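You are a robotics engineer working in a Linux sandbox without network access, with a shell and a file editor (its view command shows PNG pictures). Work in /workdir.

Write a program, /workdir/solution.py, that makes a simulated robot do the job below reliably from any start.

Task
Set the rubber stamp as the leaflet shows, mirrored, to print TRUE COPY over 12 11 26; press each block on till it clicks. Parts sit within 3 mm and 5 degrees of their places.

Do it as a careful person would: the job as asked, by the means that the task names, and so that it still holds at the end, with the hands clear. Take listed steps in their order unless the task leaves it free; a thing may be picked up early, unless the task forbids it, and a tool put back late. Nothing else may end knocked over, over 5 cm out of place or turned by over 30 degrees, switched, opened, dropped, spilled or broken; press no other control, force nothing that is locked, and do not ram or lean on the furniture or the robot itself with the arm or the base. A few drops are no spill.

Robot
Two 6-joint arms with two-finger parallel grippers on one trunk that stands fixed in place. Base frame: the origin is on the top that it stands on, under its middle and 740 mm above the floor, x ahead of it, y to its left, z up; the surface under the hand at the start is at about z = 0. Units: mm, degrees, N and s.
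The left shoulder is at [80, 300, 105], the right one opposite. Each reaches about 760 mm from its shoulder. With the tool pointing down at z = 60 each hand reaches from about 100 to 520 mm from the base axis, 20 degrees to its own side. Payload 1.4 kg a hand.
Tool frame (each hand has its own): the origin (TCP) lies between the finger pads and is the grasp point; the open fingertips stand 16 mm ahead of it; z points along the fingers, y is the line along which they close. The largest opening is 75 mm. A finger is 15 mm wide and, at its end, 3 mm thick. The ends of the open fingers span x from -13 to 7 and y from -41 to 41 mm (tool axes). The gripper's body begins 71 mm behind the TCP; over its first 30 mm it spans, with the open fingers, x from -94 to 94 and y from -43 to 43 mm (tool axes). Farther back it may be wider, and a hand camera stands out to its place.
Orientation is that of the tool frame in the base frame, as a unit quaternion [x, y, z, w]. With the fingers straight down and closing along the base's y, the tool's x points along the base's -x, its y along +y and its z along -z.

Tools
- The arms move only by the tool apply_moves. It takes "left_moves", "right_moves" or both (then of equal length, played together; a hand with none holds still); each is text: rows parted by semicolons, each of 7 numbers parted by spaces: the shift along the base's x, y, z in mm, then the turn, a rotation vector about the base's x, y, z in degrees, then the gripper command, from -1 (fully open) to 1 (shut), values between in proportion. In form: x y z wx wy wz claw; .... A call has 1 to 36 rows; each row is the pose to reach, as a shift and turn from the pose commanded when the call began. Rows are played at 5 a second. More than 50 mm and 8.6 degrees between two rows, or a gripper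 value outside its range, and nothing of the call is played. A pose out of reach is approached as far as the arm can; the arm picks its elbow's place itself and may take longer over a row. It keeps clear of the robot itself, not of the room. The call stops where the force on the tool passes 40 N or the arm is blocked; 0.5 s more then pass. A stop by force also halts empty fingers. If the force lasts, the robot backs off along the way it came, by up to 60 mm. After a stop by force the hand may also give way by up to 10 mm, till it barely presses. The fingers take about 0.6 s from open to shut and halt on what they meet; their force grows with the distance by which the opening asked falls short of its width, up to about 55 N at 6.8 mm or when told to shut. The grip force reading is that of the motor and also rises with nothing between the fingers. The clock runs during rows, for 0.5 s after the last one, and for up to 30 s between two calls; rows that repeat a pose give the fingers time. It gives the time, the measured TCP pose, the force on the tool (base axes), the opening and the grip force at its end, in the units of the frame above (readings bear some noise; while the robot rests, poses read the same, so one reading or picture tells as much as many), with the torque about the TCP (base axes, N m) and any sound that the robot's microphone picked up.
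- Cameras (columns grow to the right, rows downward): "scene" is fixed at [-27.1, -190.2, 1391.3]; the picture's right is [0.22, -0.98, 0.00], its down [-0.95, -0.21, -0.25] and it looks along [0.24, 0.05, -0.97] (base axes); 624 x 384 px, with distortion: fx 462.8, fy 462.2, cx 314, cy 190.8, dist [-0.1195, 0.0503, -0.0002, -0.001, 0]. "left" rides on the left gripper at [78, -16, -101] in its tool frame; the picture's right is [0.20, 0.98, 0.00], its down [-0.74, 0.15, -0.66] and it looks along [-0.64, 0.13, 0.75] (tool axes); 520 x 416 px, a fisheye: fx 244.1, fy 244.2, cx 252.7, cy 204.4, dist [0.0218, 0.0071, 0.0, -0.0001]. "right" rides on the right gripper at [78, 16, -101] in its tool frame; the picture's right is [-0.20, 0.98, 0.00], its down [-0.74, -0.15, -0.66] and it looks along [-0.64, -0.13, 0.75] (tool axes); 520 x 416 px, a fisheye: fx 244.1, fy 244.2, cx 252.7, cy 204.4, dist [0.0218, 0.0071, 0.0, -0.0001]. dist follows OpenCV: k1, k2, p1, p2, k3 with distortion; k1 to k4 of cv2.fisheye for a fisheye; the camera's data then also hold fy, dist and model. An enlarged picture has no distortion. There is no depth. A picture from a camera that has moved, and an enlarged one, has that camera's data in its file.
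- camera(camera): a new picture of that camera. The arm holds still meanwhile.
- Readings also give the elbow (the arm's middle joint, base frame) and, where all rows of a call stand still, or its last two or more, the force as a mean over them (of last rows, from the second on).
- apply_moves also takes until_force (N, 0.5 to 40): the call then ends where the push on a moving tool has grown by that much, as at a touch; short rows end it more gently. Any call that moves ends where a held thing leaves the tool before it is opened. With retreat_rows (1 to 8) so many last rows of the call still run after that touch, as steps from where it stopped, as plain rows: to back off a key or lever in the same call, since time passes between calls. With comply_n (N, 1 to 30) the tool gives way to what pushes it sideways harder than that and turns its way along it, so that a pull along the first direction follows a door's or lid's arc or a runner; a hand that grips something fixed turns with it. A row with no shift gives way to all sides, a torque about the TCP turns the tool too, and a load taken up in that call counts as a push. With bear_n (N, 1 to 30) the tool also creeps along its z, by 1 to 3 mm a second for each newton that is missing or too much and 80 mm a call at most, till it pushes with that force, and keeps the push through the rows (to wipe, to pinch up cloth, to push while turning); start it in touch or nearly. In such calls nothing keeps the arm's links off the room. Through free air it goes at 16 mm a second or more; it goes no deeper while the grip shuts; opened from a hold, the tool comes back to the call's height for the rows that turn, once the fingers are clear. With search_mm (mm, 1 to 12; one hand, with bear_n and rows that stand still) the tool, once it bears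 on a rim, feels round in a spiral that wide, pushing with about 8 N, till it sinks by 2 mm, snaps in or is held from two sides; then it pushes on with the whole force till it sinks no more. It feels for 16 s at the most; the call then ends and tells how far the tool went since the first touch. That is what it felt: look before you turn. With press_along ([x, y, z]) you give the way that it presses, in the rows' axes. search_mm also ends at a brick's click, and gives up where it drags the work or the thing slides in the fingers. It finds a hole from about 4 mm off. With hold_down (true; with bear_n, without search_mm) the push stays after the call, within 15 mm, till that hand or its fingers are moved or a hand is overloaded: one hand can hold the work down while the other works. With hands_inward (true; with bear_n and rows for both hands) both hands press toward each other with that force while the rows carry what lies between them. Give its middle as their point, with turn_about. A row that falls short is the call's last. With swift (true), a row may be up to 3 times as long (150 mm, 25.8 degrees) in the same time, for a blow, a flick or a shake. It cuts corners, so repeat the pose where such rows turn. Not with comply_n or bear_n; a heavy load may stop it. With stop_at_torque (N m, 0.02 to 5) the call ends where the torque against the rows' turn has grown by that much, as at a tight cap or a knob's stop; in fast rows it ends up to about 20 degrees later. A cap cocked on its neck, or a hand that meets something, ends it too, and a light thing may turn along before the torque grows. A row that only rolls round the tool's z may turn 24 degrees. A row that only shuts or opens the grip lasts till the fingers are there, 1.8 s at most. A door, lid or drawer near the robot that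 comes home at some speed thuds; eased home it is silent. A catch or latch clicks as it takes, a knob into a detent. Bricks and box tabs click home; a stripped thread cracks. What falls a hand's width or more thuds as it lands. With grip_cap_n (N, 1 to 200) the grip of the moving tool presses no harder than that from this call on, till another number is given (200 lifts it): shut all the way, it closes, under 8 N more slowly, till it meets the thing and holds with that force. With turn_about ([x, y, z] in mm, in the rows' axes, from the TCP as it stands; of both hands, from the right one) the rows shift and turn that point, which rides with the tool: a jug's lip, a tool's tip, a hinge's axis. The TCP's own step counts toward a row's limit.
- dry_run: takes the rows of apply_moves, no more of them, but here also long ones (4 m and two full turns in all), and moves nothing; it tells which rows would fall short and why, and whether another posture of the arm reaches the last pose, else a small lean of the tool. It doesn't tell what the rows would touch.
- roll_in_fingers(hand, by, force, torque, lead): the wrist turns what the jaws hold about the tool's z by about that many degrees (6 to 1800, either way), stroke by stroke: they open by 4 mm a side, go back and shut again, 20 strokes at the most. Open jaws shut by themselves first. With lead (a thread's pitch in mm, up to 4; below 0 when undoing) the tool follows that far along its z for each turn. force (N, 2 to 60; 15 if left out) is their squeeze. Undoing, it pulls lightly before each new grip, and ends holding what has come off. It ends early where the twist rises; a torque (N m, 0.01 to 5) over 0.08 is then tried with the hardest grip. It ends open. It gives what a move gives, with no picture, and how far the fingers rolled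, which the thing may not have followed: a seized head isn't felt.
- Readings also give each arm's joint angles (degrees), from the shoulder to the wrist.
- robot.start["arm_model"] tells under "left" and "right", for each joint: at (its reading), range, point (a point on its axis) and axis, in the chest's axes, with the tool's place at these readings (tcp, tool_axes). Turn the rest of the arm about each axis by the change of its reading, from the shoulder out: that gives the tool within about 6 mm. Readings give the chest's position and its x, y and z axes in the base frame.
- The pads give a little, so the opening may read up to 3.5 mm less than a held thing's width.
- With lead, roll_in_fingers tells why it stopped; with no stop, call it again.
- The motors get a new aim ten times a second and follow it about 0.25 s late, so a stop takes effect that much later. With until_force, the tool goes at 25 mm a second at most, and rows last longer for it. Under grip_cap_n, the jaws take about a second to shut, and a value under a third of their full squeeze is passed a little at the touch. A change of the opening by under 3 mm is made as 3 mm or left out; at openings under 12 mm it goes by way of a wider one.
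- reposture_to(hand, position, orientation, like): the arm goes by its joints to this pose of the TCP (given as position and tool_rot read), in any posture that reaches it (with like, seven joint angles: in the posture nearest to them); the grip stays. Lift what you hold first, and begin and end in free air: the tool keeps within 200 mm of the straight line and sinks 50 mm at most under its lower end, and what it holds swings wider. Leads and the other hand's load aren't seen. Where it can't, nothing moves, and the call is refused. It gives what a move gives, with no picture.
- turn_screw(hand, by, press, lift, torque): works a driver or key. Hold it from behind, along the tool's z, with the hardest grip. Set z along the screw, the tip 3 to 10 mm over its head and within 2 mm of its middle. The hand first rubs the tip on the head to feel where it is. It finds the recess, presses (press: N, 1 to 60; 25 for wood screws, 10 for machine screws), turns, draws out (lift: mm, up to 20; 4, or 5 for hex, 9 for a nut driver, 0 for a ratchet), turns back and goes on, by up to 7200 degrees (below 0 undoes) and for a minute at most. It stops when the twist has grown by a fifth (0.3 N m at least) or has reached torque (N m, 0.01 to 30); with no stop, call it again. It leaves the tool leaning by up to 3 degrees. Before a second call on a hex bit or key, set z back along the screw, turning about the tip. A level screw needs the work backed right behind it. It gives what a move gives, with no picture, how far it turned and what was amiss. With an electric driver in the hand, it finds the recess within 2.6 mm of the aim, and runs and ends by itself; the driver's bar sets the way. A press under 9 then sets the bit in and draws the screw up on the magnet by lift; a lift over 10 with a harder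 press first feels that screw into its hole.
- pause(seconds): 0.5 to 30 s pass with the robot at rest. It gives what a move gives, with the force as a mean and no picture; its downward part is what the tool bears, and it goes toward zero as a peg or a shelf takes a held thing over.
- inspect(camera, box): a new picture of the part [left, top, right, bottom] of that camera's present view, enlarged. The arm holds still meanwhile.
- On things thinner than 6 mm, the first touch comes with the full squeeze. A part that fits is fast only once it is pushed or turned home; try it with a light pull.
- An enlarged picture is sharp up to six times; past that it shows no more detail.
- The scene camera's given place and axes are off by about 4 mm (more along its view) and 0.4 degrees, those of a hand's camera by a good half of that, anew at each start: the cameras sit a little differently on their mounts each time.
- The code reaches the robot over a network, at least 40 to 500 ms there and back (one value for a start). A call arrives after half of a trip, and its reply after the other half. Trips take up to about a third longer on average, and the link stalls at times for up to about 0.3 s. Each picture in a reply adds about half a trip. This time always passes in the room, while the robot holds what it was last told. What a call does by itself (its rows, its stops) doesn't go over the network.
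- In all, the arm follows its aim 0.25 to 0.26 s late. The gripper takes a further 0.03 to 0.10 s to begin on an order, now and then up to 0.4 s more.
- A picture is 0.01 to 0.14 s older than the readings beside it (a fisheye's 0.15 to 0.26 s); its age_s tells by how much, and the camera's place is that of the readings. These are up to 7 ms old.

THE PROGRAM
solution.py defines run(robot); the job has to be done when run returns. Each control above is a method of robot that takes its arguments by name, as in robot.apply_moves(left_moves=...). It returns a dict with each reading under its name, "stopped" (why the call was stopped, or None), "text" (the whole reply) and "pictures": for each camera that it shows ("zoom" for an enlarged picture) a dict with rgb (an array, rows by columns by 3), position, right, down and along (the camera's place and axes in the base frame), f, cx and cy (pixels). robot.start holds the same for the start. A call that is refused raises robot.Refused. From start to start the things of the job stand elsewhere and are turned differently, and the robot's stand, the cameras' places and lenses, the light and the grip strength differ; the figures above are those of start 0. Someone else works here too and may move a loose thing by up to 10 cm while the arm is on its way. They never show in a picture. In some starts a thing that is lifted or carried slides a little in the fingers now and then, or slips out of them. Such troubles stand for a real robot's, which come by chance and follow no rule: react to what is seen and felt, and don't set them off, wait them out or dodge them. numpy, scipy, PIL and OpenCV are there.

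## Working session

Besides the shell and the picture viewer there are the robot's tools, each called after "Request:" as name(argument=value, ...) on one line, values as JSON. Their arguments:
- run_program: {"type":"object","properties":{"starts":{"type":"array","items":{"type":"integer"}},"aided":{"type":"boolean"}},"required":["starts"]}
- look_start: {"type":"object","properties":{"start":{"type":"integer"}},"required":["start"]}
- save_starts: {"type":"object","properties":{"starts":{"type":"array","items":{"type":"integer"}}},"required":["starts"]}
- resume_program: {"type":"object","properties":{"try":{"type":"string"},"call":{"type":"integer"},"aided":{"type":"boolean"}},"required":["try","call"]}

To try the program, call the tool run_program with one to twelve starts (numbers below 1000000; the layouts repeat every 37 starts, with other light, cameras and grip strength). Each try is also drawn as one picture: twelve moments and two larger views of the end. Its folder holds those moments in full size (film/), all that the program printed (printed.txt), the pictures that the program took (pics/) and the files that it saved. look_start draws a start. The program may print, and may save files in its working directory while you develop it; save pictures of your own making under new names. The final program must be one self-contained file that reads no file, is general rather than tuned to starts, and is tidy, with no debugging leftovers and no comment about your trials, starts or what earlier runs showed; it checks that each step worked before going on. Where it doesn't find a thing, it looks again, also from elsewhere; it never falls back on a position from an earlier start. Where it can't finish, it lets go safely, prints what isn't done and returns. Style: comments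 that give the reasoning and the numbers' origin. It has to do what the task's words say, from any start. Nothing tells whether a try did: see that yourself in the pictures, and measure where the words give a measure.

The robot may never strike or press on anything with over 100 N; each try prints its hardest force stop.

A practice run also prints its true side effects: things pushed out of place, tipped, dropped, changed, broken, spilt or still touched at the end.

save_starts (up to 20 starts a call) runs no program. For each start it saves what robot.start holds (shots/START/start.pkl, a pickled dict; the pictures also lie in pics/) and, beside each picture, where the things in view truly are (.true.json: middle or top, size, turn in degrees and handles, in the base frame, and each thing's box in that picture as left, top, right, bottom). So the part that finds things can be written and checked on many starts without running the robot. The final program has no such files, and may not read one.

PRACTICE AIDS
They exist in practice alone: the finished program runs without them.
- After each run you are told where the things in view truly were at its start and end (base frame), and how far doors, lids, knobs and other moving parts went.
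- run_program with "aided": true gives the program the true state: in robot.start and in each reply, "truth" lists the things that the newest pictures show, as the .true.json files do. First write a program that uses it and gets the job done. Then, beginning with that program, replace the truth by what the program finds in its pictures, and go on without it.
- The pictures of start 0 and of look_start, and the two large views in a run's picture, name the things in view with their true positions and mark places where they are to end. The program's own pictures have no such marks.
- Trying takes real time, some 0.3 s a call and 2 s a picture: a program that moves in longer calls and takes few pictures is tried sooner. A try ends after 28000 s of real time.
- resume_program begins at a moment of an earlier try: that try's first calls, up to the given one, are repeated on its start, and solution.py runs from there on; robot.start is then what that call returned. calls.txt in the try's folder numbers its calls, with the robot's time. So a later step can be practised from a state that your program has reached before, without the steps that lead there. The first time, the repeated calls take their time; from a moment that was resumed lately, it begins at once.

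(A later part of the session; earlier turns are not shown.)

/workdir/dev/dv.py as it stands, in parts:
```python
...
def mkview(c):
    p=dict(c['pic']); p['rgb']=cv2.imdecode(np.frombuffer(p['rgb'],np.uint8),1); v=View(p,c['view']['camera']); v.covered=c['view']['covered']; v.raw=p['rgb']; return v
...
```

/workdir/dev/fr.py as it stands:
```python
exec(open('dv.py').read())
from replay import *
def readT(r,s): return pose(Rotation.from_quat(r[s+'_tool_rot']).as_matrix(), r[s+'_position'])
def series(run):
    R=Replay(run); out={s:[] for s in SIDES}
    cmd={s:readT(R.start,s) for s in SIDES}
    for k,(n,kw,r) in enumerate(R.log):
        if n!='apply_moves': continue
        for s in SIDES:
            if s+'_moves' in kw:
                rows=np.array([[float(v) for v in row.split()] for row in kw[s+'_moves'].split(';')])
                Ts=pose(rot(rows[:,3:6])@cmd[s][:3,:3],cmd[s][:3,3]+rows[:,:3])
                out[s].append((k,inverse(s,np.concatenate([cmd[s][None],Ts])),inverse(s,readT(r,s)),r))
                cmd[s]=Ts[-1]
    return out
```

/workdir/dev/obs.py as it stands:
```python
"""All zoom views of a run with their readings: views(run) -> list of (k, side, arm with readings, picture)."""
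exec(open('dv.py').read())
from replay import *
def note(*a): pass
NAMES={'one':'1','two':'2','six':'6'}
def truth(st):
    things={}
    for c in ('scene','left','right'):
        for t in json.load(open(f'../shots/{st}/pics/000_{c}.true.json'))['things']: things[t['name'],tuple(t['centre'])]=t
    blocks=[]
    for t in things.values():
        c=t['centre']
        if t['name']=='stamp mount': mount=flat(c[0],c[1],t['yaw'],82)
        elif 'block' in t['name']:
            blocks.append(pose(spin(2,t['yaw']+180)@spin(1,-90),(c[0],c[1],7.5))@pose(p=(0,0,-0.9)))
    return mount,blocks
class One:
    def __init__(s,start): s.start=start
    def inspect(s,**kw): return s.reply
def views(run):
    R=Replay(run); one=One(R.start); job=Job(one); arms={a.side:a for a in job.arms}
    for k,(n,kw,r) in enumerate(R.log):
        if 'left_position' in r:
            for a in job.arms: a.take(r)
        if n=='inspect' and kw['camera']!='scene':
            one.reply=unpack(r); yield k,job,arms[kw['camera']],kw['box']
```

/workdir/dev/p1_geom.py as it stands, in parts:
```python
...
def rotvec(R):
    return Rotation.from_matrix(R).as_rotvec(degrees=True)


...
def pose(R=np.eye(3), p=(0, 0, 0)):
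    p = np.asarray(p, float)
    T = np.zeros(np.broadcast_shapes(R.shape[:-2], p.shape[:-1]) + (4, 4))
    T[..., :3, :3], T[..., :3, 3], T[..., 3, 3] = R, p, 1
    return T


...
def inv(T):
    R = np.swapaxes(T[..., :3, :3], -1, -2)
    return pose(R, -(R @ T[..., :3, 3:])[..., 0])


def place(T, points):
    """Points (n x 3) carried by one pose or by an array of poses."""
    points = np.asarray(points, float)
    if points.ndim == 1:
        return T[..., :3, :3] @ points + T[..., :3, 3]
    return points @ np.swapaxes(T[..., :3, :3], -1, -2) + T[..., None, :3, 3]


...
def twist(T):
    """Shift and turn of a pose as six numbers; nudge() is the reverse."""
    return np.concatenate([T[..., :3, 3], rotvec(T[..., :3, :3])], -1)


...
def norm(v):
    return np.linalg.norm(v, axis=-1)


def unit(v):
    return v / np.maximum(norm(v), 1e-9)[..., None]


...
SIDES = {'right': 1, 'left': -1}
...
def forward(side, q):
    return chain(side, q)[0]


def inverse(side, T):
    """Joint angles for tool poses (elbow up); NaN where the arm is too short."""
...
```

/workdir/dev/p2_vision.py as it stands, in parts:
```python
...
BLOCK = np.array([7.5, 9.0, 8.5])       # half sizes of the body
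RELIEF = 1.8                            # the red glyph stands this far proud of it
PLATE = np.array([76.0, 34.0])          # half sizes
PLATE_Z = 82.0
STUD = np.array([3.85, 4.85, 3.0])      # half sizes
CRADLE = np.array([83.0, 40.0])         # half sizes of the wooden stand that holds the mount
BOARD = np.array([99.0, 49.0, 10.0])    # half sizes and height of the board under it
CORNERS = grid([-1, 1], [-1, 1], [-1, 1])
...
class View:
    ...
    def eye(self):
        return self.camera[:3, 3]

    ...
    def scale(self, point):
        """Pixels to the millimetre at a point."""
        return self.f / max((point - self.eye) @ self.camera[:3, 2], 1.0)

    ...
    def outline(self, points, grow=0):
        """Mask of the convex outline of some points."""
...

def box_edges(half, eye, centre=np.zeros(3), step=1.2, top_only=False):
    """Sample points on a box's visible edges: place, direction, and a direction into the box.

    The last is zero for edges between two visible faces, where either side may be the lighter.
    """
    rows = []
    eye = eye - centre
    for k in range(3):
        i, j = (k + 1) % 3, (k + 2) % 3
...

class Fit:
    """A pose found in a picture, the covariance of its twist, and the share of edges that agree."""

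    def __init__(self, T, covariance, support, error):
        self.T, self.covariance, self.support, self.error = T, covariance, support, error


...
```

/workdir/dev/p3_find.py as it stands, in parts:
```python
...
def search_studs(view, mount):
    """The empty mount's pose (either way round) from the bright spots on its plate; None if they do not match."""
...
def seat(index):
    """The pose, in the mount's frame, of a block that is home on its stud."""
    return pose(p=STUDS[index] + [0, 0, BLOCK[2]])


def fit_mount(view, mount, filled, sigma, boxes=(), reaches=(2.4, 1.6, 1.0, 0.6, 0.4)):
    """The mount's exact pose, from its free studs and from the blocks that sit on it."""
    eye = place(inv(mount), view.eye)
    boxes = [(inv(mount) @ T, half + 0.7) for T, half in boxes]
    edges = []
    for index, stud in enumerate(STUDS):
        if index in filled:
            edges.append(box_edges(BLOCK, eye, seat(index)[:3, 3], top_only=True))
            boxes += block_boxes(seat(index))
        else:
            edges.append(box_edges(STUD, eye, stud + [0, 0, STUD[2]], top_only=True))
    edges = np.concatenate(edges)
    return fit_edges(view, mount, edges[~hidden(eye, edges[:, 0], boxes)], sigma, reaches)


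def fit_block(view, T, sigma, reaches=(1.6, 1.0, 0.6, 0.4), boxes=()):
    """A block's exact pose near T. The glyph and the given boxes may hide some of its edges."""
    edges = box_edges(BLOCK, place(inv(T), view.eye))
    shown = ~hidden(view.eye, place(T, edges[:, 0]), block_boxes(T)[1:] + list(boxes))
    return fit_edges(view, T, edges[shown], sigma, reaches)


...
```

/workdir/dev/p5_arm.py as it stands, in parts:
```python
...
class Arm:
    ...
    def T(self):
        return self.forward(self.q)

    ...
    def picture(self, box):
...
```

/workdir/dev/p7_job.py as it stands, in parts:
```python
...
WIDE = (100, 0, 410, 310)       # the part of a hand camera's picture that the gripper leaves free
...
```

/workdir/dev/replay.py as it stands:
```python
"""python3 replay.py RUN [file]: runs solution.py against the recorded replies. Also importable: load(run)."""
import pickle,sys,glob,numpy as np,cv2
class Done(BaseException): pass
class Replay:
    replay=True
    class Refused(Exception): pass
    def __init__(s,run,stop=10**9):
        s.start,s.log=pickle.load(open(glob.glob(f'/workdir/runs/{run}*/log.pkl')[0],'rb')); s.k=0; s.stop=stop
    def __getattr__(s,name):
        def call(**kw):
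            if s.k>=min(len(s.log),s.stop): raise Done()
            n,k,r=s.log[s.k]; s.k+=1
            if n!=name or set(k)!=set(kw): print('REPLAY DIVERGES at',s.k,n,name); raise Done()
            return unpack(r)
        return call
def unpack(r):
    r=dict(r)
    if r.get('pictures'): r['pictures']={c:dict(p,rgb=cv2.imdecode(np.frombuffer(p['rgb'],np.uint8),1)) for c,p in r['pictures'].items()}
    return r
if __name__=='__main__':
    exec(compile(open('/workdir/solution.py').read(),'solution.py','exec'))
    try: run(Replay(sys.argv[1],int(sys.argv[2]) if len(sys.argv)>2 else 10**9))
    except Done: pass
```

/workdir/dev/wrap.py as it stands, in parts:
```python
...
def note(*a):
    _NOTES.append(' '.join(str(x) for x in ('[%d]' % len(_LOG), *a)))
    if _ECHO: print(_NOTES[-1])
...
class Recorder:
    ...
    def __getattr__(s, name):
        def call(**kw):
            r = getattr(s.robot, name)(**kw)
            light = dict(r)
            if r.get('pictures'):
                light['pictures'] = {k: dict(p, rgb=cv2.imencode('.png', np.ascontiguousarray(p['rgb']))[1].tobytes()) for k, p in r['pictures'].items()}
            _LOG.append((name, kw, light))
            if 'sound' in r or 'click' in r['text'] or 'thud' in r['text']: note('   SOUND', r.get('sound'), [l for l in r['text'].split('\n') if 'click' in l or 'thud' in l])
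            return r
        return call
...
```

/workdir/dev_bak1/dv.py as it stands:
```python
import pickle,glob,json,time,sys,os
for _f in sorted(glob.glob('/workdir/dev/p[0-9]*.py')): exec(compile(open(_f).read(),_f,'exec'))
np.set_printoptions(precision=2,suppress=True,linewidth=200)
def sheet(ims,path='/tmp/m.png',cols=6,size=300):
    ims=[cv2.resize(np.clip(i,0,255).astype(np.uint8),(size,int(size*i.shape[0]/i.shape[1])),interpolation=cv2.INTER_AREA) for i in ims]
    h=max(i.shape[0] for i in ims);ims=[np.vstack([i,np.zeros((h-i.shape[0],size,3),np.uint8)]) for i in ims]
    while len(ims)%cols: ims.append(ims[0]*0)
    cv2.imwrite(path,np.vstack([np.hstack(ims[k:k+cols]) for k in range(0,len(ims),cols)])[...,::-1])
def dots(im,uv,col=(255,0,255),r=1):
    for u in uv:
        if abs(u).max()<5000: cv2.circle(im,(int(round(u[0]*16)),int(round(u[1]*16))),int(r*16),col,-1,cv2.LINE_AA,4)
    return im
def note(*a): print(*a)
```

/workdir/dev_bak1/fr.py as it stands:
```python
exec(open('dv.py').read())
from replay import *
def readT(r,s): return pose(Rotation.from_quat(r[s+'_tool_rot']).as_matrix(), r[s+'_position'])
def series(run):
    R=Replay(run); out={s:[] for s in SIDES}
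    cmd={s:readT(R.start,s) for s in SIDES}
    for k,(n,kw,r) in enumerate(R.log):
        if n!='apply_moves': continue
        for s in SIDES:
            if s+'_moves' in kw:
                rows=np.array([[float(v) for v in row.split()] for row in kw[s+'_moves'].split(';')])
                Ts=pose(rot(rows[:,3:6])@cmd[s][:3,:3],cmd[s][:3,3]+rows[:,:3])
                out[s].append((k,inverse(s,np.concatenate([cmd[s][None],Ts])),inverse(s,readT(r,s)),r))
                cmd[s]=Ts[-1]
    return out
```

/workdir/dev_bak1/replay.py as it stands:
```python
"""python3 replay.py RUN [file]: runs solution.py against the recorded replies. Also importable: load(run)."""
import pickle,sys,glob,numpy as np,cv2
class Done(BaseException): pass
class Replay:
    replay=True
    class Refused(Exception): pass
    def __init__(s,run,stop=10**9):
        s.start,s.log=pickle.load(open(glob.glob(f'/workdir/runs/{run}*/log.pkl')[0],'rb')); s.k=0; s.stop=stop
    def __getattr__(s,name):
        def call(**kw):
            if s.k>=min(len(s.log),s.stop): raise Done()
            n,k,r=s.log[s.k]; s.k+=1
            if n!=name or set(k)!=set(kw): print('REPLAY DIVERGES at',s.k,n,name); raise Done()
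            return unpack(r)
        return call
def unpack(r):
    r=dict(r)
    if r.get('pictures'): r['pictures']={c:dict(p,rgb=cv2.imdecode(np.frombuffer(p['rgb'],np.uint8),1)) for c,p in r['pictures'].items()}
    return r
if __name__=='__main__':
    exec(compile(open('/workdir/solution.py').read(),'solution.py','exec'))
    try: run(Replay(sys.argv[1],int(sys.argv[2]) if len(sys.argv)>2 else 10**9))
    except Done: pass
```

View /tmp/m.png

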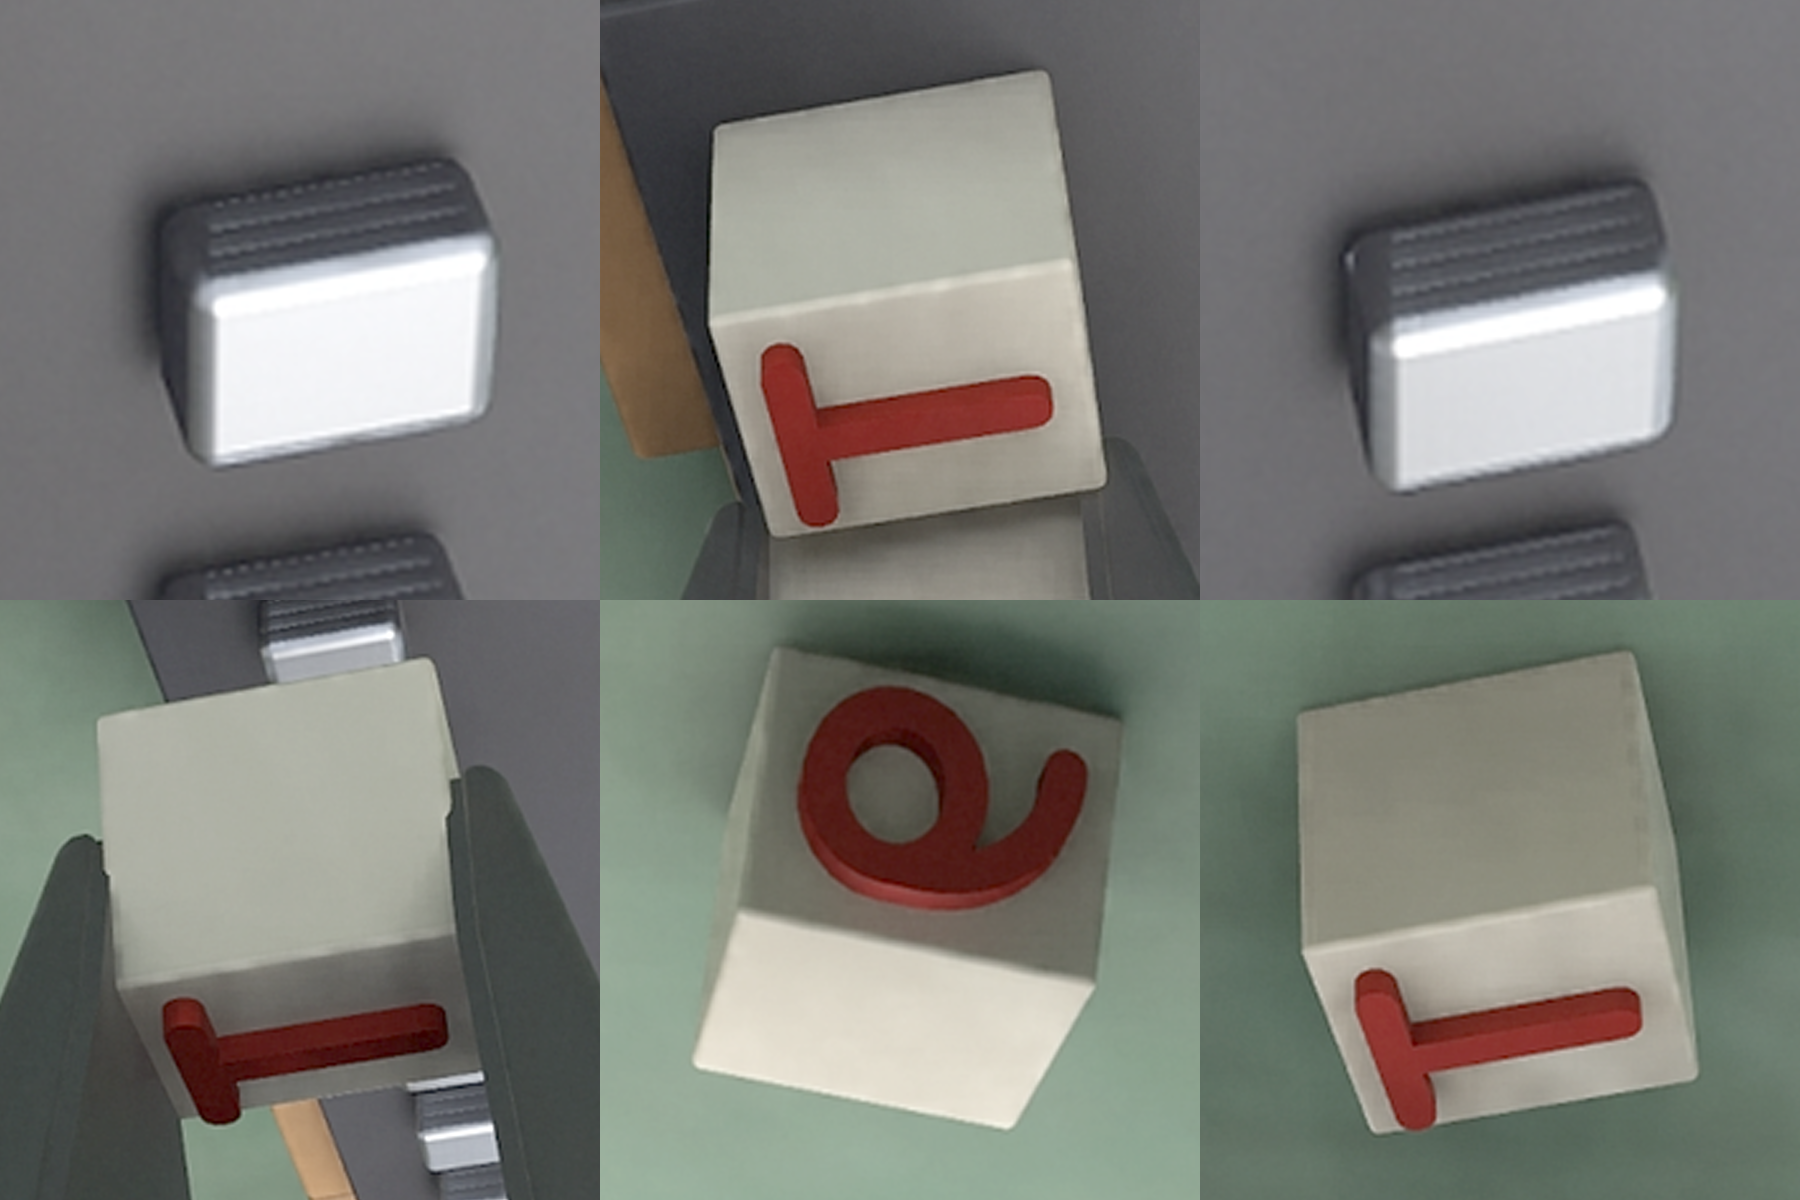

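```bash
cd /workdir/dev; python3 - <<'E'
s=open('p2_vision.py').read()
a=s.index('def box_edges'); b=s.index('class Fit:')
s=s[:a]+'''def box_edges(half, radius, eye, centre=np.zeros(3), shiny=False):
    """Sample points on a rounded box's visible edges: place, direction, and a direction to the lighter side.

    The last is zero for edges between two visible faces, where either side may be the lighter.
    Of a shiny box only the top is plain. It is bright as far round as it mirrors what is above it.
    """
    rows = []
    for k, si, sj in itertools.product(range(3), (-1, 1), (-1, 1)):
        along, corner = np.eye(3)[k], np.roll([0.0, si, sj], k)
        middle = centre + corner * (half - radius)
        sight = unit((eye - middle) * (1 - along))
        facing = (unit(eye - middle) * corner)[corner != 0]
        if shiny:
            if corner[2] <= 0:
                continue
            normal = unit(sight + corner * [1, 1, 0])
            lighter = -corner * [1, 1, 0]
        elif facing.max() < 0.03 or 0 <= facing.min() < 0.1:
            continue                    # hidden, or beside a face so foreshortened that its edges run together
        elif facing.min() < 0:
            normal = unit(corner - sight * (corner @ sight))
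            lighter = -normal
        else:
            normal, lighter = unit(corner), np.zeros(3)
        for t in np.linspace(-1, 1, int(2 * half[k] / 1.2)) * (half[k] - radius - 0.8):
            rows.append([middle + radius * normal + t * along, along, lighter])
    return np.array(rows).reshape(-1, 3, 3)


'''+s[b:]
s=s.replace('''RELIEF = 1.8 ''','''BLOCK_ROUNDING = 0.4
RELIEF = 1.8 ''')
s=s.replace('''STUD = np.array([3.85, 4.85, 3.0])      # half sizes
''','''STUD = np.array([4.0, 5.0, 3.0])        # half sizes
STUD_ROUNDING = 1.0
''')
open('p2_vision.py','w').write(s)
s=open('p3_find.py').read()
s=s.replace("box_edges(BLOCK, eye, seat(index)[:3, 3], top_only=True)","box_edges(BLOCK, BLOCK_ROUNDING, eye, seat(index)[:3, 3])")
s=s.replace("box_edges(STUD, eye, stud + [0, 0, STUD[2]], top_only=True)","box_edges(STUD, STUD_ROUNDING, eye, stud + [0, 0, STUD[2]], shiny=True)")
s=s.replace("box_edges(BLOCK, place(inv(T), view.eye))","box_edges(BLOCK, BLOCK_ROUNDING, place(inv(T), view.eye))")
open('p3_find.py','w').write(s)
s=open('wrap.py').read()
a=s.index("            if 'sound' in r"); b=s.index("            return r")
s=s[:a]+"            if r.get('heard'): note('   HEARD', r['heard'])\n"+s[b:]
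open('wrap.py','w').write(s)
E
cat > /tmp/a.py <<'E'
exec(open('obs.py').read())
V=[]
for st in (0,3,9,22):
    mount,blocks=truth(st)
    for k,job,arm,box in views(f'012_start{st}'):
        if k>26: break
        if k<6 or tuple(box)==WIDE: continue
        v=arm.picture(box); m=search_studs(v,mount)
        if m is None: continue
        f=fit_mount(v,m,set(),(20,20,20,6,6,6)); 
        if v.scale(f.T[:3,3])>2.5: V.append((v,f.T))
for c in pickle.load(open(f'/tmp/cap_012_start22.pkl','rb')):
    if c['k'] in (222,224,228,234,237):
        v=mkview(c); v.covered|=v.outline(place(c['T'],CORNERS*(BLOCK+1.5))); V.append((v,fit_mount(v,c['mount'],set(),(3,3,3,1,1,1)).T))
print(len(V),[round(v.scale(T[:3,3]),1) for v,T in V])
from scipy.optimize import minimize
def cost(x,show=False):
    global STUD,STUD_ROUNDING
    STUD=np.array([x[0],x[1],3.]); STUD_ROUNDING=x[2]
    F=[fit_mount(v,T,set(),(20,20,20,6,6,6),reaches=(1,.6,.4)) for v,T in V]
    if show: print(np.array([f.support for f in F]),np.array([f.error for f in F]))
    return np.mean([f.error-f.support*0.3 for f in F])
cost([3.85,4.85,0],True); cost([4,5,1],True)
r=minimize(cost,[4,5,1.],method='Nelder-Mead',options=dict(maxfev=50,initial_simplex=np.array([[4,5,1],[4.15,5,1],[4,5.15,1],[4,5,1.4]]))); print(r.x,r.fun); cost(r.x,True)
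E
time python3 - < /tmp/a.py
```

```text
8 [np.float64(3.2), np.float64(2.5), np.float64(3.2), np.float64(4.9), np.float64(4.9), np.float64(5.2), np.float64(5.0), np.float64(4.9)]
[0.85 0.92 0.76 0.82 0.85 0.76 0.76 0.74] [0.12 0.15 0.11 0.1  0.12 0.12 0.13 0.11]
[0.91 0.88 0.87 0.77 0.88 0.86 0.88 0.77] [0.11 0.15 0.1  0.07 0.09 0.1  0.1  0.09]
[3.95 5.06 0.79] -0.1783905098303918
[0.86 0.94 0.81 0.89 0.91 0.93 0.87 0.91] [0.1  0.13 0.1  0.07 0.08 0.08 0.08 0.06]
real	0m16.305s
user	0m15.948s
sys	0m0.387s
```

```bash
cd /workdir/dev; sed -i 's/^STUD_ROUNDING = 1.0/STUD_ROUNDING = 0.8/' p2_vision.py; cat > /tmp/a.py <<'E'
exec(open('dv.py').read())
V=[]
for st in (0,3,9,22):
  for c in pickle.load(open(f'/tmp/cap_012_start{st}.pkl','rb')):
    if c['kind']=='block' and c['T'] is not None and c['T'][2,3]<30 and (st,c['k']) not in ((0,36),(9,61),(9,98)): V.append((mkview(c),c['T'],st,c['k']))
from scipy.optimize import minimize
def cost(x,show=False):
    global BLOCK,BLOCK_ROUNDING
    BLOCK=np.array([x[0],9,x[1]]); BLOCK_ROUNDING=x[2]
    F=[fit_block(v,fit_block(v,T,(9,9,9,9,9,9),(1,.6)).T,(9,9,9,9,9,9),(.6,.4)) for v,T,*_ in V]
    if show:
        for f,(v,T,*k) in zip(F,V):
            up=np.abs(f.T[2,:3]).argmax(); ray=unit(v.eye-f.T[:3,3])
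            print(k,'steep %.2f sup %.2f err %.3f'%(ray[2],f.support,f.error),'depth miss %.1f'%((f.T[2,3]-BLOCK[up])/ray[2]),'tilt',np.degrees(f.T[2,[(up+1)%3,(up+2)%3]]))
    return np.mean([min(f.error,0.1)-f.support*0.2 for f in F])
print(cost([7.5,8.5,0]),cost([7.5,8.5,.4],True))
r=minimize(cost,[7.5,8.5,.4],method='Nelder-Mead',options=dict(maxfev=60,initial_simplex=np.array([[7.5,8.5,.4],[7.35,8.5,.4],[7.5,8.3,.4],[7.5,8.5,.7]]))); print(r.x,r.fun); cost(r.x,True)
E
time python3 - < /tmp/a.py
```

```text
[0, 50] steep 1.00 sup 1.00 err 0.011 depth miss 1.9 tilt [-0.04 -0.93]
[0, 71] steep 0.99 sup 1.00 err 0.019 depth miss 5.7 tilt [ 0.63 -0.63]
[0, 90] steep 0.39 sup 0.91 err 0.090 depth miss 1.4 tilt [ 1.  -1.6]
[0, 110] steep 0.41 sup 0.88 err 0.077 depth miss 0.2 tilt [ 0.9  -1.28]
[0, 128] steep 0.87 sup 1.00 err 0.018 depth miss 2.8 tilt [ 0.56 -0.38]
[0, 145] steep 0.42 sup 0.93 err 0.082 depth miss 1.3 tilt [ 0.7  -1.34]
[3, 37] steep 0.42 sup 0.89 err 0.083 depth miss -1.3 tilt [ 1.52 -1.25]
[3, 55] steep 0.87 sup 1.00 err 0.017 depth miss 1.4 tilt [ 0.87 -0.99]
[3, 69] steep 0.40 sup 0.82 err 0.062 depth miss 3.8 tilt [-0.21 -0.58]
[9, 40] steep 0.46 sup 0.93 err 0.085 depth miss 2.7 tilt [ 0.67 -0.75]
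[9, 57] steep 0.99 sup 1.00 err 0.027 depth miss 2.2 tilt [-0.04  0.43]
[9, 76] steep 0.50 sup 0.80 err 0.058 depth miss -0.7 tilt [-0.8  -1.03]
[9, 113] steep 0.99 sup 1.00 err 0.014 depth miss 2.6 tilt [-0.31 -0.15]
[9, 128] steep 0.42 sup 0.89 err 0.086 depth miss -1.0 tilt [ 1.   -1.45]
[9, 143] steep 0.39 sup 0.85 err 0.030 depth miss 5.2 tilt [-0.15 -0.74]
[22, 46] steep 0.39 sup 0.84 err 0.084 depth miss 3.6 tilt [ 1.62 -1.4 ]
[22, 52] steep 0.99 sup 0.94 err 0.050 depth miss 0.6 tilt [-0.24 -0.99]
[22, 69] steep 1.00 sup 1.00 err 0.009 depth miss 1.6 tilt [ 1.27 -1.8 ]
[22, 85] steep 0.99 sup 0.96 err 0.034 depth miss 2.5 tilt [-0.26 -0.98]
[22, 101] steep 0.41 sup 0.93 err 0.075 depth miss 2.7 tilt [ 0.93 -1.4 ]
[22, 121] steep 0.43 sup 0.85 err 0.077 depth miss 2.6 tilt [-1.12 -1.13]
[22, 141] steep 0.88 sup 0.96 err 0.077 depth miss -3.2 tilt [1.72 4.42]
[22, 162] steep 0.99 sup 0.98 err 0.017 depth miss 1.8 tilt [1.47 0.05]
[22, 180] steep 0.88 sup 0.99 err 0.026 depth miss 1.4 tilt [-0.22 -0.19]
[22, 197] steep 0.99 sup 1.00 err 0.024 depth miss 1.7 tilt [ 0.38 -0.68]
[22, 214] steep 0.69 sup 1.00 err 0.028 depth miss 4.3 tilt [-0.89 -0.1 ]
[22, 245] steep 0.50 sup 0.81 err 0.056 depth miss 0.6 tilt [-0.74 -0.89]
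[22, 261] steep 0.45 sup 0.90 err 0.074 depth miss 1.8 tilt [-0.92 -1.3 ]
[22, 277] steep 0.81 sup 0.98 err 0.024 depth miss 1.7 tilt [-0.38 -0.54]
-0.1274808311181669 -0.13751748359708524
[7.23 8.53 0.45] -0.16722292486234755
[0, 50] steep 1.00 sup 1.00 err 0.011 depth miss 1.9 tilt [ 0.01 -0.96]
[0, 71] steep 0.99 sup 1.00 err 0.014 depth miss 5.9 tilt [ 0.95 -0.61]
[0, 90] steep 0.39 sup 1.00 err 0.025 depth miss 6.1 tilt [ 0.22 -0.87]
[0, 110] steep 0.41 sup 1.00 err 0.029 depth miss 5.1 tilt [ 0.14 -0.52]
[0, 128] steep 0.87 sup 1.00 err 0.020 depth miss 3.7 tilt [0.55 0.04]
[0, 145] steep 0.42 sup 0.99 err 0.029 depth miss 5.7 tilt [-0.25 -0.62]
[3, 37] steep 0.42 sup 0.98 err 0.025 depth miss 3.4 tilt [ 0.69 -0.45]
[3, 55] steep 0.87 sup 1.00 err 0.021 depth miss 2.2 tilt [ 0.89 -0.57]
[3, 69] steep 0.40 sup 0.99 err 0.025 depth miss 5.4 tilt [-0.59 -0.45]
[9, 40] steep 0.46 sup 0.95 err 0.021 depth miss 6.5 tilt [-0.39 -0.2 ]
[9, 57] steep 0.99 sup 1.00 err 0.030 depth miss 2.1 tilt [3.44 0.4 ]
[9, 76] steep 0.50 sup 0.79 err 0.040 depth miss 2.6 tilt [ 0.04 -0.29]
[9, 113] steep 0.99 sup 1.00 err 0.014 depth miss 2.8 tilt [-0.65 -0.14]
[9, 128] steep 0.42 sup 1.00 err 0.021 depth miss 3.7 tilt [ 0.27 -0.72]
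[9, 143] steep 0.39 sup 1.00 err 0.030 depth miss 7.1 tilt [-0.08 -0.58]
[22, 46] steep 0.39 sup 0.93 err 0.027 depth miss 8.9 tilt [ 0.77 -0.58]
[22, 52] steep 0.99 sup 0.93 err 0.045 depth miss 1.0 tilt [-0.46 -1.03]
[22, 69] steep 1.00 sup 1.00 err 0.009 depth miss 1.9 tilt [ 1.24 -1.83]
[22, 85] steep 0.99 sup 0.90 err 0.025 depth miss 2.6 tilt [-0.76 -0.6 ]
[22, 101] steep 0.41 sup 0.99 err 0.032 depth miss 7.0 tilt [ 0.09 -0.66]
[22, 121] steep 0.43 sup 0.92 err 0.034 depth miss 7.2 tilt [-0.3  -0.34]
[22, 141] steep 0.88 sup 0.96 err 0.062 depth miss -1.9 tilt [1.4  3.68]
[22, 162] steep 0.99 sup 0.98 err 0.017 depth miss 1.8 tilt [1.47 0.06]
[22, 180] steep 0.88 sup 1.00 err 0.028 depth miss 2.3 tilt [-0.25  0.22]
[22, 197] steep 0.99 sup 1.00 err 0.019 depth miss 1.9 tilt [ 0.7  -0.64]
[22, 214] steep 0.69 sup 1.00 err 0.023 depth miss 4.8 tilt [-1.2   0.06]
[22, 245] steep 0.50 sup 0.77 err 0.033 depth miss 3.8 tilt [-0.01 -0.25]
[22, 261] steep 0.45 sup 1.00 err 0.032 depth miss 6.1 tilt [-0.14 -0.51]
[22, 277] steep 0.81 sup 0.98 err 0.018 depth miss 2.7 tilt [-0.7  -0.23]
real	0m27.242s
user	0m26.952s
sys	0m0.394s
```

```bash
cd /workdir/dev; cat > /tmp/a.py <<'E'
exec(open('dv.py').read())
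C=[c for c in pickle.load(open(f'/tmp/cap_012_start22.pkl','rb')) if c['k'] in (237,240,285,287,289,291,293,295)]
for dims in ([7.25,9,8.53],[7.3,9.1,8.6],[7.4,9.2,8.7]):
  BLOCK=np.array(dims); BLOCK_ROUNDING=.45; print(dims)
  for c in C:
    v=mkview(c); S=c['mount']@seat(0)
    bx=[(S,BLOCK+2)]+([(c['tool']@pose(p=(0,0,17)),BLOCK+3)] if c['kind']=='held' else [])
    f=fit_mount(v,c['mount'],set(),(3,3,3,1,1,1),bx); f=fit_mount(v,f.T,set(),(3,3,3,1,1,1),bx,(.6,.4))
    g=fit_block(v,f.T@seat(0),(3,3,3,3,3,3)); g=fit_block(v,g.T,(9,9,9,5,5,5),(.6,.4))
    print(c['k'],round(f.support,2),round(f.error,2),twist(inv(c['mount'])@f.T),'|',round(g.support,2),round(g.error,3),twist(inv(f.T@seat(0))@g.T),unit(place(inv(g.T),v.eye)))
E
time python3 - < /tmp/a.py
```

```text
[7.25, 9, 8.53]
237 0.84 0.07 [ 0.54 -0.97  1.16 -0.01 -0.29  0.18] | 1.0 0.011 [ 0.43 -0.17  0.75 -0.17 -0.06 -0.8 ] [ 0.85 -0.14  0.52]
240 0.91 0.09 [ 0.84 -0.75  1.22  0.06 -0.33  0.02] | 0.99 0.028 [ 0.56 -0.06  1.    0.1  -0.65 -1.08] [ 0.77 -0.11  0.63]
285 0.77 0.12 [-0.07 -0.42 -0.69  0.57  0.3  -0.57] | 1.0 0.013 [ 3.04  0.91  5.44 -0.39  0.85 -0.84] [ 0.5  -0.06  0.86]
287 0.78 0.1 [-1.55 -0.43 -1.03  0.22  0.76 -0.63] | 0.66 0.021 [ 0.2   0.02  0.34 -0.07 -1.   -0.88] [ 0.62 -0.07  0.78]
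289 0.8 0.08 [ 0.96 -0.54  0.89 -0.28 -0.76  0.31] | 1.0 0.013 [ 0.2  -0.35  0.39  0.33  1.55 -1.54] [ 0.59 -0.07  0.81]
291 0.87 0.1 [ 0.3  -0.64  1.07 -0.24 -0.62  0.2 ] | 1.0 0.013 [ 1.38 -0.57  2.29  0.32  1.78 -1.4 ] [ 0.53 -0.06  0.85]
293 0.84 0.08 [ 0.01  0.23  0.46  0.03  0.2  -0.31] | 0.99 0.028 [ 1.3   0.33  1.88 -0.03  1.1  -1.08] [ 0.61 -0.05  0.79]
295 0.83 0.08 [-0.4  -0.22  0.67  0.57  0.26 -0.72] | 1.0 0.034 [ 1.34  1.04  1.77 -0.61  0.99 -0.8 ] [ 0.62 -0.06  0.79]
[7.3, 9.1, 8.6]
237 0.84 0.07 [ 0.54 -0.97  1.16 -0.01 -0.29  0.18] | 1.0 0.011 [-0.83  0.05 -0.13 -0.1  -0.28 -0.91] [ 0.85 -0.13  0.51]
240 0.92 0.09 [ 0.86 -0.75  1.23  0.07 -0.34  0.02] | 0.98 0.029 [-0.69  0.16 -0.17  0.07 -0.79 -1.09] [ 0.77 -0.11  0.63]
285 0.77 0.12 [-0.07 -0.42 -0.69  0.57  0.3  -0.57] | 1.0 0.024 [ 2.4   0.96  4.29 -0.38  0.85 -0.82] [ 0.5  -0.06  0.86]
287 0.78 0.1 [-1.55 -0.43 -1.03  0.22  0.76 -0.63] | 0.67 0.02 [ 0.4  -0.18  0.68 -0.14 -0.52 -0.81] [ 0.62 -0.07  0.78]
289 0.8 0.08 [ 0.96 -0.54  0.89 -0.28 -0.76  0.31] | 1.0 0.013 [-0.48 -0.26 -0.59  0.33  1.54 -1.55] [ 0.59 -0.07  0.81]
291 0.87 0.1 [ 0.3  -0.64  1.07 -0.24 -0.62  0.2 ] | 0.99 0.011 [-0.27 -0.21 -0.51  0.16  1.28 -1.38] [ 0.53 -0.06  0.84]
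293 0.84 0.08 [ 0.01  0.23  0.46  0.03  0.2  -0.31] | 0.98 0.012 [ 0.4   0.42  0.65 -0.05  0.99 -1.09] [ 0.61 -0.05  0.79]
295 0.83 0.08 [-0.4  -0.22  0.67  0.57  0.26 -0.72] | 0.98 0.013 [ 0.39  1.13  0.49 -0.62  0.88 -0.8 ] [ 0.62 -0.06  0.78]
[7.4, 9.2, 8.7]
237 0.84 0.07 [ 0.54 -0.97  1.16 -0.01 -0.29  0.18] | 1.0 0.011 [-2.11  0.27 -0.99 -0.06 -0.16 -0.97] [ 0.85 -0.13  0.51]
240 0.92 0.09 [ 0.86 -0.75  1.23  0.07 -0.34  0.02] | 0.98 0.03 [-1.95  0.37 -1.29  0.14 -0.67 -1.13] [ 0.77 -0.11  0.63]
285 0.77 0.12 [-0.07 -0.42 -0.69  0.57  0.3  -0.57] | 1.0 0.024 [ 1.35  1.1   2.45 -0.39  0.81 -0.81] [ 0.5  -0.06  0.86]
287 0.78 0.1 [-1.55 -0.43 -1.03  0.22  0.76 -0.63] | 0.65 0.019 [ 0.63 -0.42  1.12 -0.23  0.15 -0.77] [ 0.61 -0.07  0.79]
289 0.8 0.08 [ 0.92 -0.55  0.85 -0.29 -0.75  0.31] | 1.0 0.013 [-1.24 -0.14 -1.63  0.39  1.62 -1.57] [ 0.59 -0.07  0.81]
291 0.87 0.1 [ 0.3  -0.64  1.07 -0.24 -0.62  0.2 ] | 0.99 0.088 [-0.95 -0.12 -1.53  0.13  1.44 -1.29] [ 0.53 -0.06  0.85]
293 0.84 0.08 [ 0.01  0.23  0.46  0.03  0.2  -0.31] | 0.98 0.012 [-0.57  0.52 -0.62 -0.04  1.02 -1.09] [ 0.61 -0.05  0.79]
295 0.83 0.08 [-0.4  -0.22  0.67  0.57  0.26 -0.72] | 1.0 0.04 [-0.6   1.22 -0.81 -0.62  0.91 -0.81] [ 0.62 -0.06  0.78]
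real	0m3.278s
user	0m3.065s
sys	0m0.133s
```

```bash
cd /workdir/runs; sed -n '/^\[27[7-9]\]/p;/^\[28[0-4]\]/p' 012_start22/notes.txt | cut -c1-200; sed -n '/^\[3[7-9]\]/p;/^\[4[0-4]\]/p;/^\[7[4-8]\]/p' 012_start3/notes.txt | cut -c1-200; cd ../dev; cat > /tmp/a.py <<'E'
import re,numpy as np,glob
np.set_printoptions(precision=2,suppress=True)
M={}
for f in glob.glob('/workdir/runs/012*/notes.txt'):
    L=open(f).read().split('\n')
    for a,b in zip(L,L[1:]):
        if ' play ' in a and ' miss ' in b:
            n=int(a.split()[3]); v=[np.array(x.split(),float) for x in re.findall(r'\[([-\d. e]+)\]',b)[1:]]
            M.setdefault(min(n,6),[]).append(np.r_[v[0],v[1]])
for n in sorted(M): m=np.array(M[n]); print(n,len(m),np.median(np.abs(m),0),np.percentile(np.linalg.norm(m[:,6:],axis=1),[50,80,95]))
E
python3 - < /tmp/a.py
```

```text
[277]    again 7 0.97 0.05 [-2.97  1.44  0.72 -0.55  0.46  0.74] [0.41 0.11 0.59 0.5  0.4  0.51]
[277]    learn right [-0.18 -0.96  0.37] 3.2
[278]    play right 5 {} lead [-0.16  0.18  0.83 -0.41 -0.34 -0.29] F [-0.5  0.1  0.7] w 35.3 
[278]      miss [-0.24  0.7  -0.06 -0.45 -0.43 -0.13] [ 1.23  0.72 -4.83]
[279]    play right 2 {} lead [ 0.34 -1.42  0.59  0.49  0.65  0.33] F [1.  1.2 0.4] w 35.3 
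[279]      miss [0.06 0.54 0.24 0.3  0.11 0.09] [-1.61 -2.8  -5.01]
[280]    play right 2 {} lead [ 0.19 -1.67 -0.54 -0.53 -0.08  0.12] F [-1.  -1.  -1.5] w 35.3 
[280]      miss [-0.16  0.31 -0.24 -0.26 -0.6  -0.28] [ 0.59  1.75 -1.19]
[281]    play right 2 {} lead [ 0.41 -1.51  0.31  0.83  0.58  0.61] F [ 0.5  0.8 -1.1] w 35.3 
[281]      miss [-0.01 -0.11  0.47 -0.03  0.19 -0.2 ] [-0.24 -2.11 -1.2 ]
[282]    play right 3 {'grip_cap_n': 35.0} lead [ 0.4  -1.34  0.02  0.63  0.52  0.56] F [ 0.4  1.2 -0.7] w 17.4 
[282]    gripped [ 4.08 -1.28  0.47  0.31  0.61 -0.14]
[283]    play right 4 {} lead [ 0.39 -1.39 -0.78  0.91  0.51  0.55] F [-0.1  0.3 -1.3] w 17.4 
[283]      miss [ 0.01  0.12 -0.   -0.12  0.    0.01] [ 0.1   0.41 -0.89]
[284]    play right 15 {} lead [-0.02 -1.7   0.82  0.8  -0.58  0.12] F [1.5 1.3 1. ] w 17.4 
[284]      miss [-0.39  0.96 -0.03  0.02 -0.19 -0.54] [ 1.88 -1.01 -5.04]
[37]    again 9 0.82 0.09 [-0.23 -0.88 -5.06  2.61 -0.77 -1.61] [0.33 0.14 0.68 0.65 0.42 0.55]
[37]    learn right [-1.41 -1.3  -1.75] 9.7
[38]    play right 5 {} lead [-0.23  0.87  0.59 -1.11 -0.2  -0.35] F [-0.4  0.5  1.4] w 35.1 
[38]      miss [ 0.03 -0.26 -0.19  0.69 -0.24 -0.08] [-1.37  0.08  1.23]
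[39]    play right 2 {} lead [-0.37  0.91  0.49 -1.38  0.31  0.02] F [-1.8  2.5  5.5] w 35.1 
[39]      miss [ 0.14 -0.06  0.09  0.35  0.12  0.08] [-1.55 -0.51 -0.18]
[40]    play right 2 {} lead [-0.47  0.83 -0.11 -1.78 -0.51 -0.2 ] F [-1.5  0.5  3.5] w 35.1 
[40]      miss [ 0.1   0.08 -0.06  0.47  0.07 -0.06] [-1.45 -0.51 -0.29]
[41]    play right 2 {} lead [-0.5   0.05  0.06 -1.96 -0.49  0.39] F [-2.5  1.9  4. ] w 35.1 
[41]      miss [ 0.04 -0.07  0.04  0.3  -0.01 -0.31] [-1.36 -0.61 -0.08]
[42]    play right 3 {'grip_cap_n': 35.0} lead [-0.29 -0.    0.05 -0.36 -0.57  0.06] F [0.6 1.1 0.3] w 17.6 
[42]    gripped [-1.95  4.2   0.85 -0.76 -0.34  0.98]
[43]    play right 4 {} lead [-0.33 -0.78 -0.76  0.71 -0.33  0.18] F [-0.8 -0.5 -1.3] w 17.6 
[43]      miss [ 0.05  0.17  0.32 -0.18 -0.24 -0.12] [-1.45  0.1  -2.51]
[44]    play right 22 {} lead [-0.23  0.67  0.07 -0.47 -0.53  0.17] F [ 0.8 -1.1  1.3] w 17.6 
[44]      miss [ 0.03 -0.07  0.41 -0.08  0.09  0.26] [-1.74  0.27 -1.59]
[74]    play left 4 {} lead [-0.09 -1.12 -0.57  0.54 -0.02 -0.13] F [-0.3  0.3 -2.1] w 17.6 
[74]      miss [-0.09  0.4   0.05 -0.05  0.07  0.11] [ 0.72  0.72 -3.26]
[75]    play left 27 {} lead [ 0.64  1.97 -2.1   2.47  1.2  -4.25] F [ 0.3  3.3 -0.7] w 17.6 
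[75]      miss [-0.27 -1.13  1.64 -1.97 -0.62  3.93] [0.62 2.73 0.06]
[76]    again 1 0.93 0.02 [-1.56  0.26 -4.45  2.35  9.13 -0.28] [0.52 0.21 1.04 1.57 3.44 0.78]
[77]    play left 3 {} lead [-2.97  3.64 -4.05  3.35 -9.07 -8.06] F [ 0.8  3.6 -0.7] w 17.6 
[77]      miss [ 2.61 -2.79  3.59 -2.86  8.49  7.73] [-1.77  3.01 22.16]
[78]    play left 8 {} lead [-2.97  3.89 -3.34  2.4  -9.07 -8.05] F [ 0.6  2.6 -1.4] w 17.6 
[78]      miss [ 2.6  -3.04  2.88 -1.9   8.49  7.73] [-1.77  3.01 27.16]
[78] TROUBLE the left arm fell short of its aim
2 69 [0.06 0.14 0.23 0.3  0.12 0.16 0.66 0.73 0.84] [1.87 2.75 4.76]
3 22 [0.1  0.23 0.14 0.2  0.14 0.16 0.73 0.54 1.52] [2.23 3.2  8.58]
4 86 [0.1  0.21 0.32 0.28 0.1  0.11 0.59 0.68 1.08] [1.86 3.34 4.76]
5 30 [0.12 0.23 0.23 0.36 0.2  0.2  1.   0.76 0.84] [2.05 2.89 3.67]
6 203 [0.15 0.2  0.22 0.2  0.16 0.18 0.77 0.77 1.06] [1.83 3.35 5.46]
```

```bash
cd /workdir/dev; cat > /tmp/a.py <<'E'
exec(open('fr.py').read())
R=Replay('012_start3')
for k in (74,76): print([l for l in R.log[k][2]['text'].split('\n') if not l.startswith(('right_','chest'))])
res=[]
for n,kw,r in R.log:
    if 'left_position' in r:
        for s in SIDES:
            q=np.delete(r[s+'_joint angles'],2); T=readT(r,s); F=forward(s,q)
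            res.append(np.r_[(F-T)[:3,3],rotvec(F[:3,:3]@T[:3,:3].T),inverse(s,T)-q])
res=np.array(res); print(res.mean(0),res.std(0))
print(R.start['left_position'],R.start['left_tool_rot'],R.log[74][2]['left_position'])
E
python3 - < /tmp/a.py
```

```text
['time: 154.0', 'left_position: [186.7, -151.5, 61.3]', 'left_tool_rot: [0.96, 0.078, 0.264, 0.041]', 'left_wrist_force: [0.3, 3.3, -0.7]', 'left_ft_torque: [-0.04, 0.06, 0.0]', 'left_width: 17.6', 'left_finger_force: 30.3', 'left_joint angles: [89.5, 43.1, 0.0, 70.3, 63.8, 120.9, -82.0]', 'left_elbow: [62.0, 100.0, 298.0]', "left hand out of reach, approached as far as the arm can: row 26 (row 26: the arm would meet the robot's body; short by 4.0 mm and 5.0 degrees)", "left joints allow a turn about the tool's z of: [30.0, -10.0]"]
['time: 155.1', 'left_position: [186.7, -151.5, 61.3]', 'left_tool_rot: [0.96, 0.078, 0.264, 0.041]', 'left_wrist_force: [0.8, 3.6, -0.7]', 'left_ft_torque: [-0.06, 0.04, -0.02]', 'left_width: 17.6', 'left_finger_force: 30.4', 'left_joint angles: [89.5, 43.1, 0.0, 70.3, 63.8, 120.9, -82.0]', 'left_elbow: [62.0, 100.0, 298.0]', "left hand out of reach, approached as far as the arm can: row 1 (row 1: the arm would meet the robot's body; short by 17.0 mm and 6.0 degrees)", "left joints allow a turn about the tool's z of: [30.0, -10.0]"]
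[-0.    0.04 -0.04 -0.   -0.01 -0.03  0.02  0.02 -0.02  0.01  0.03  0.02] [0.22 0.21 0.22 0.06 0.06 0.07 0.08 0.06 0.08 0.06 0.09 0.08]
[397.9, 293.8, 115.2] [-0.001, 1.0, -0.007, -0.004] [186.7, -151.5, 61.3]
```

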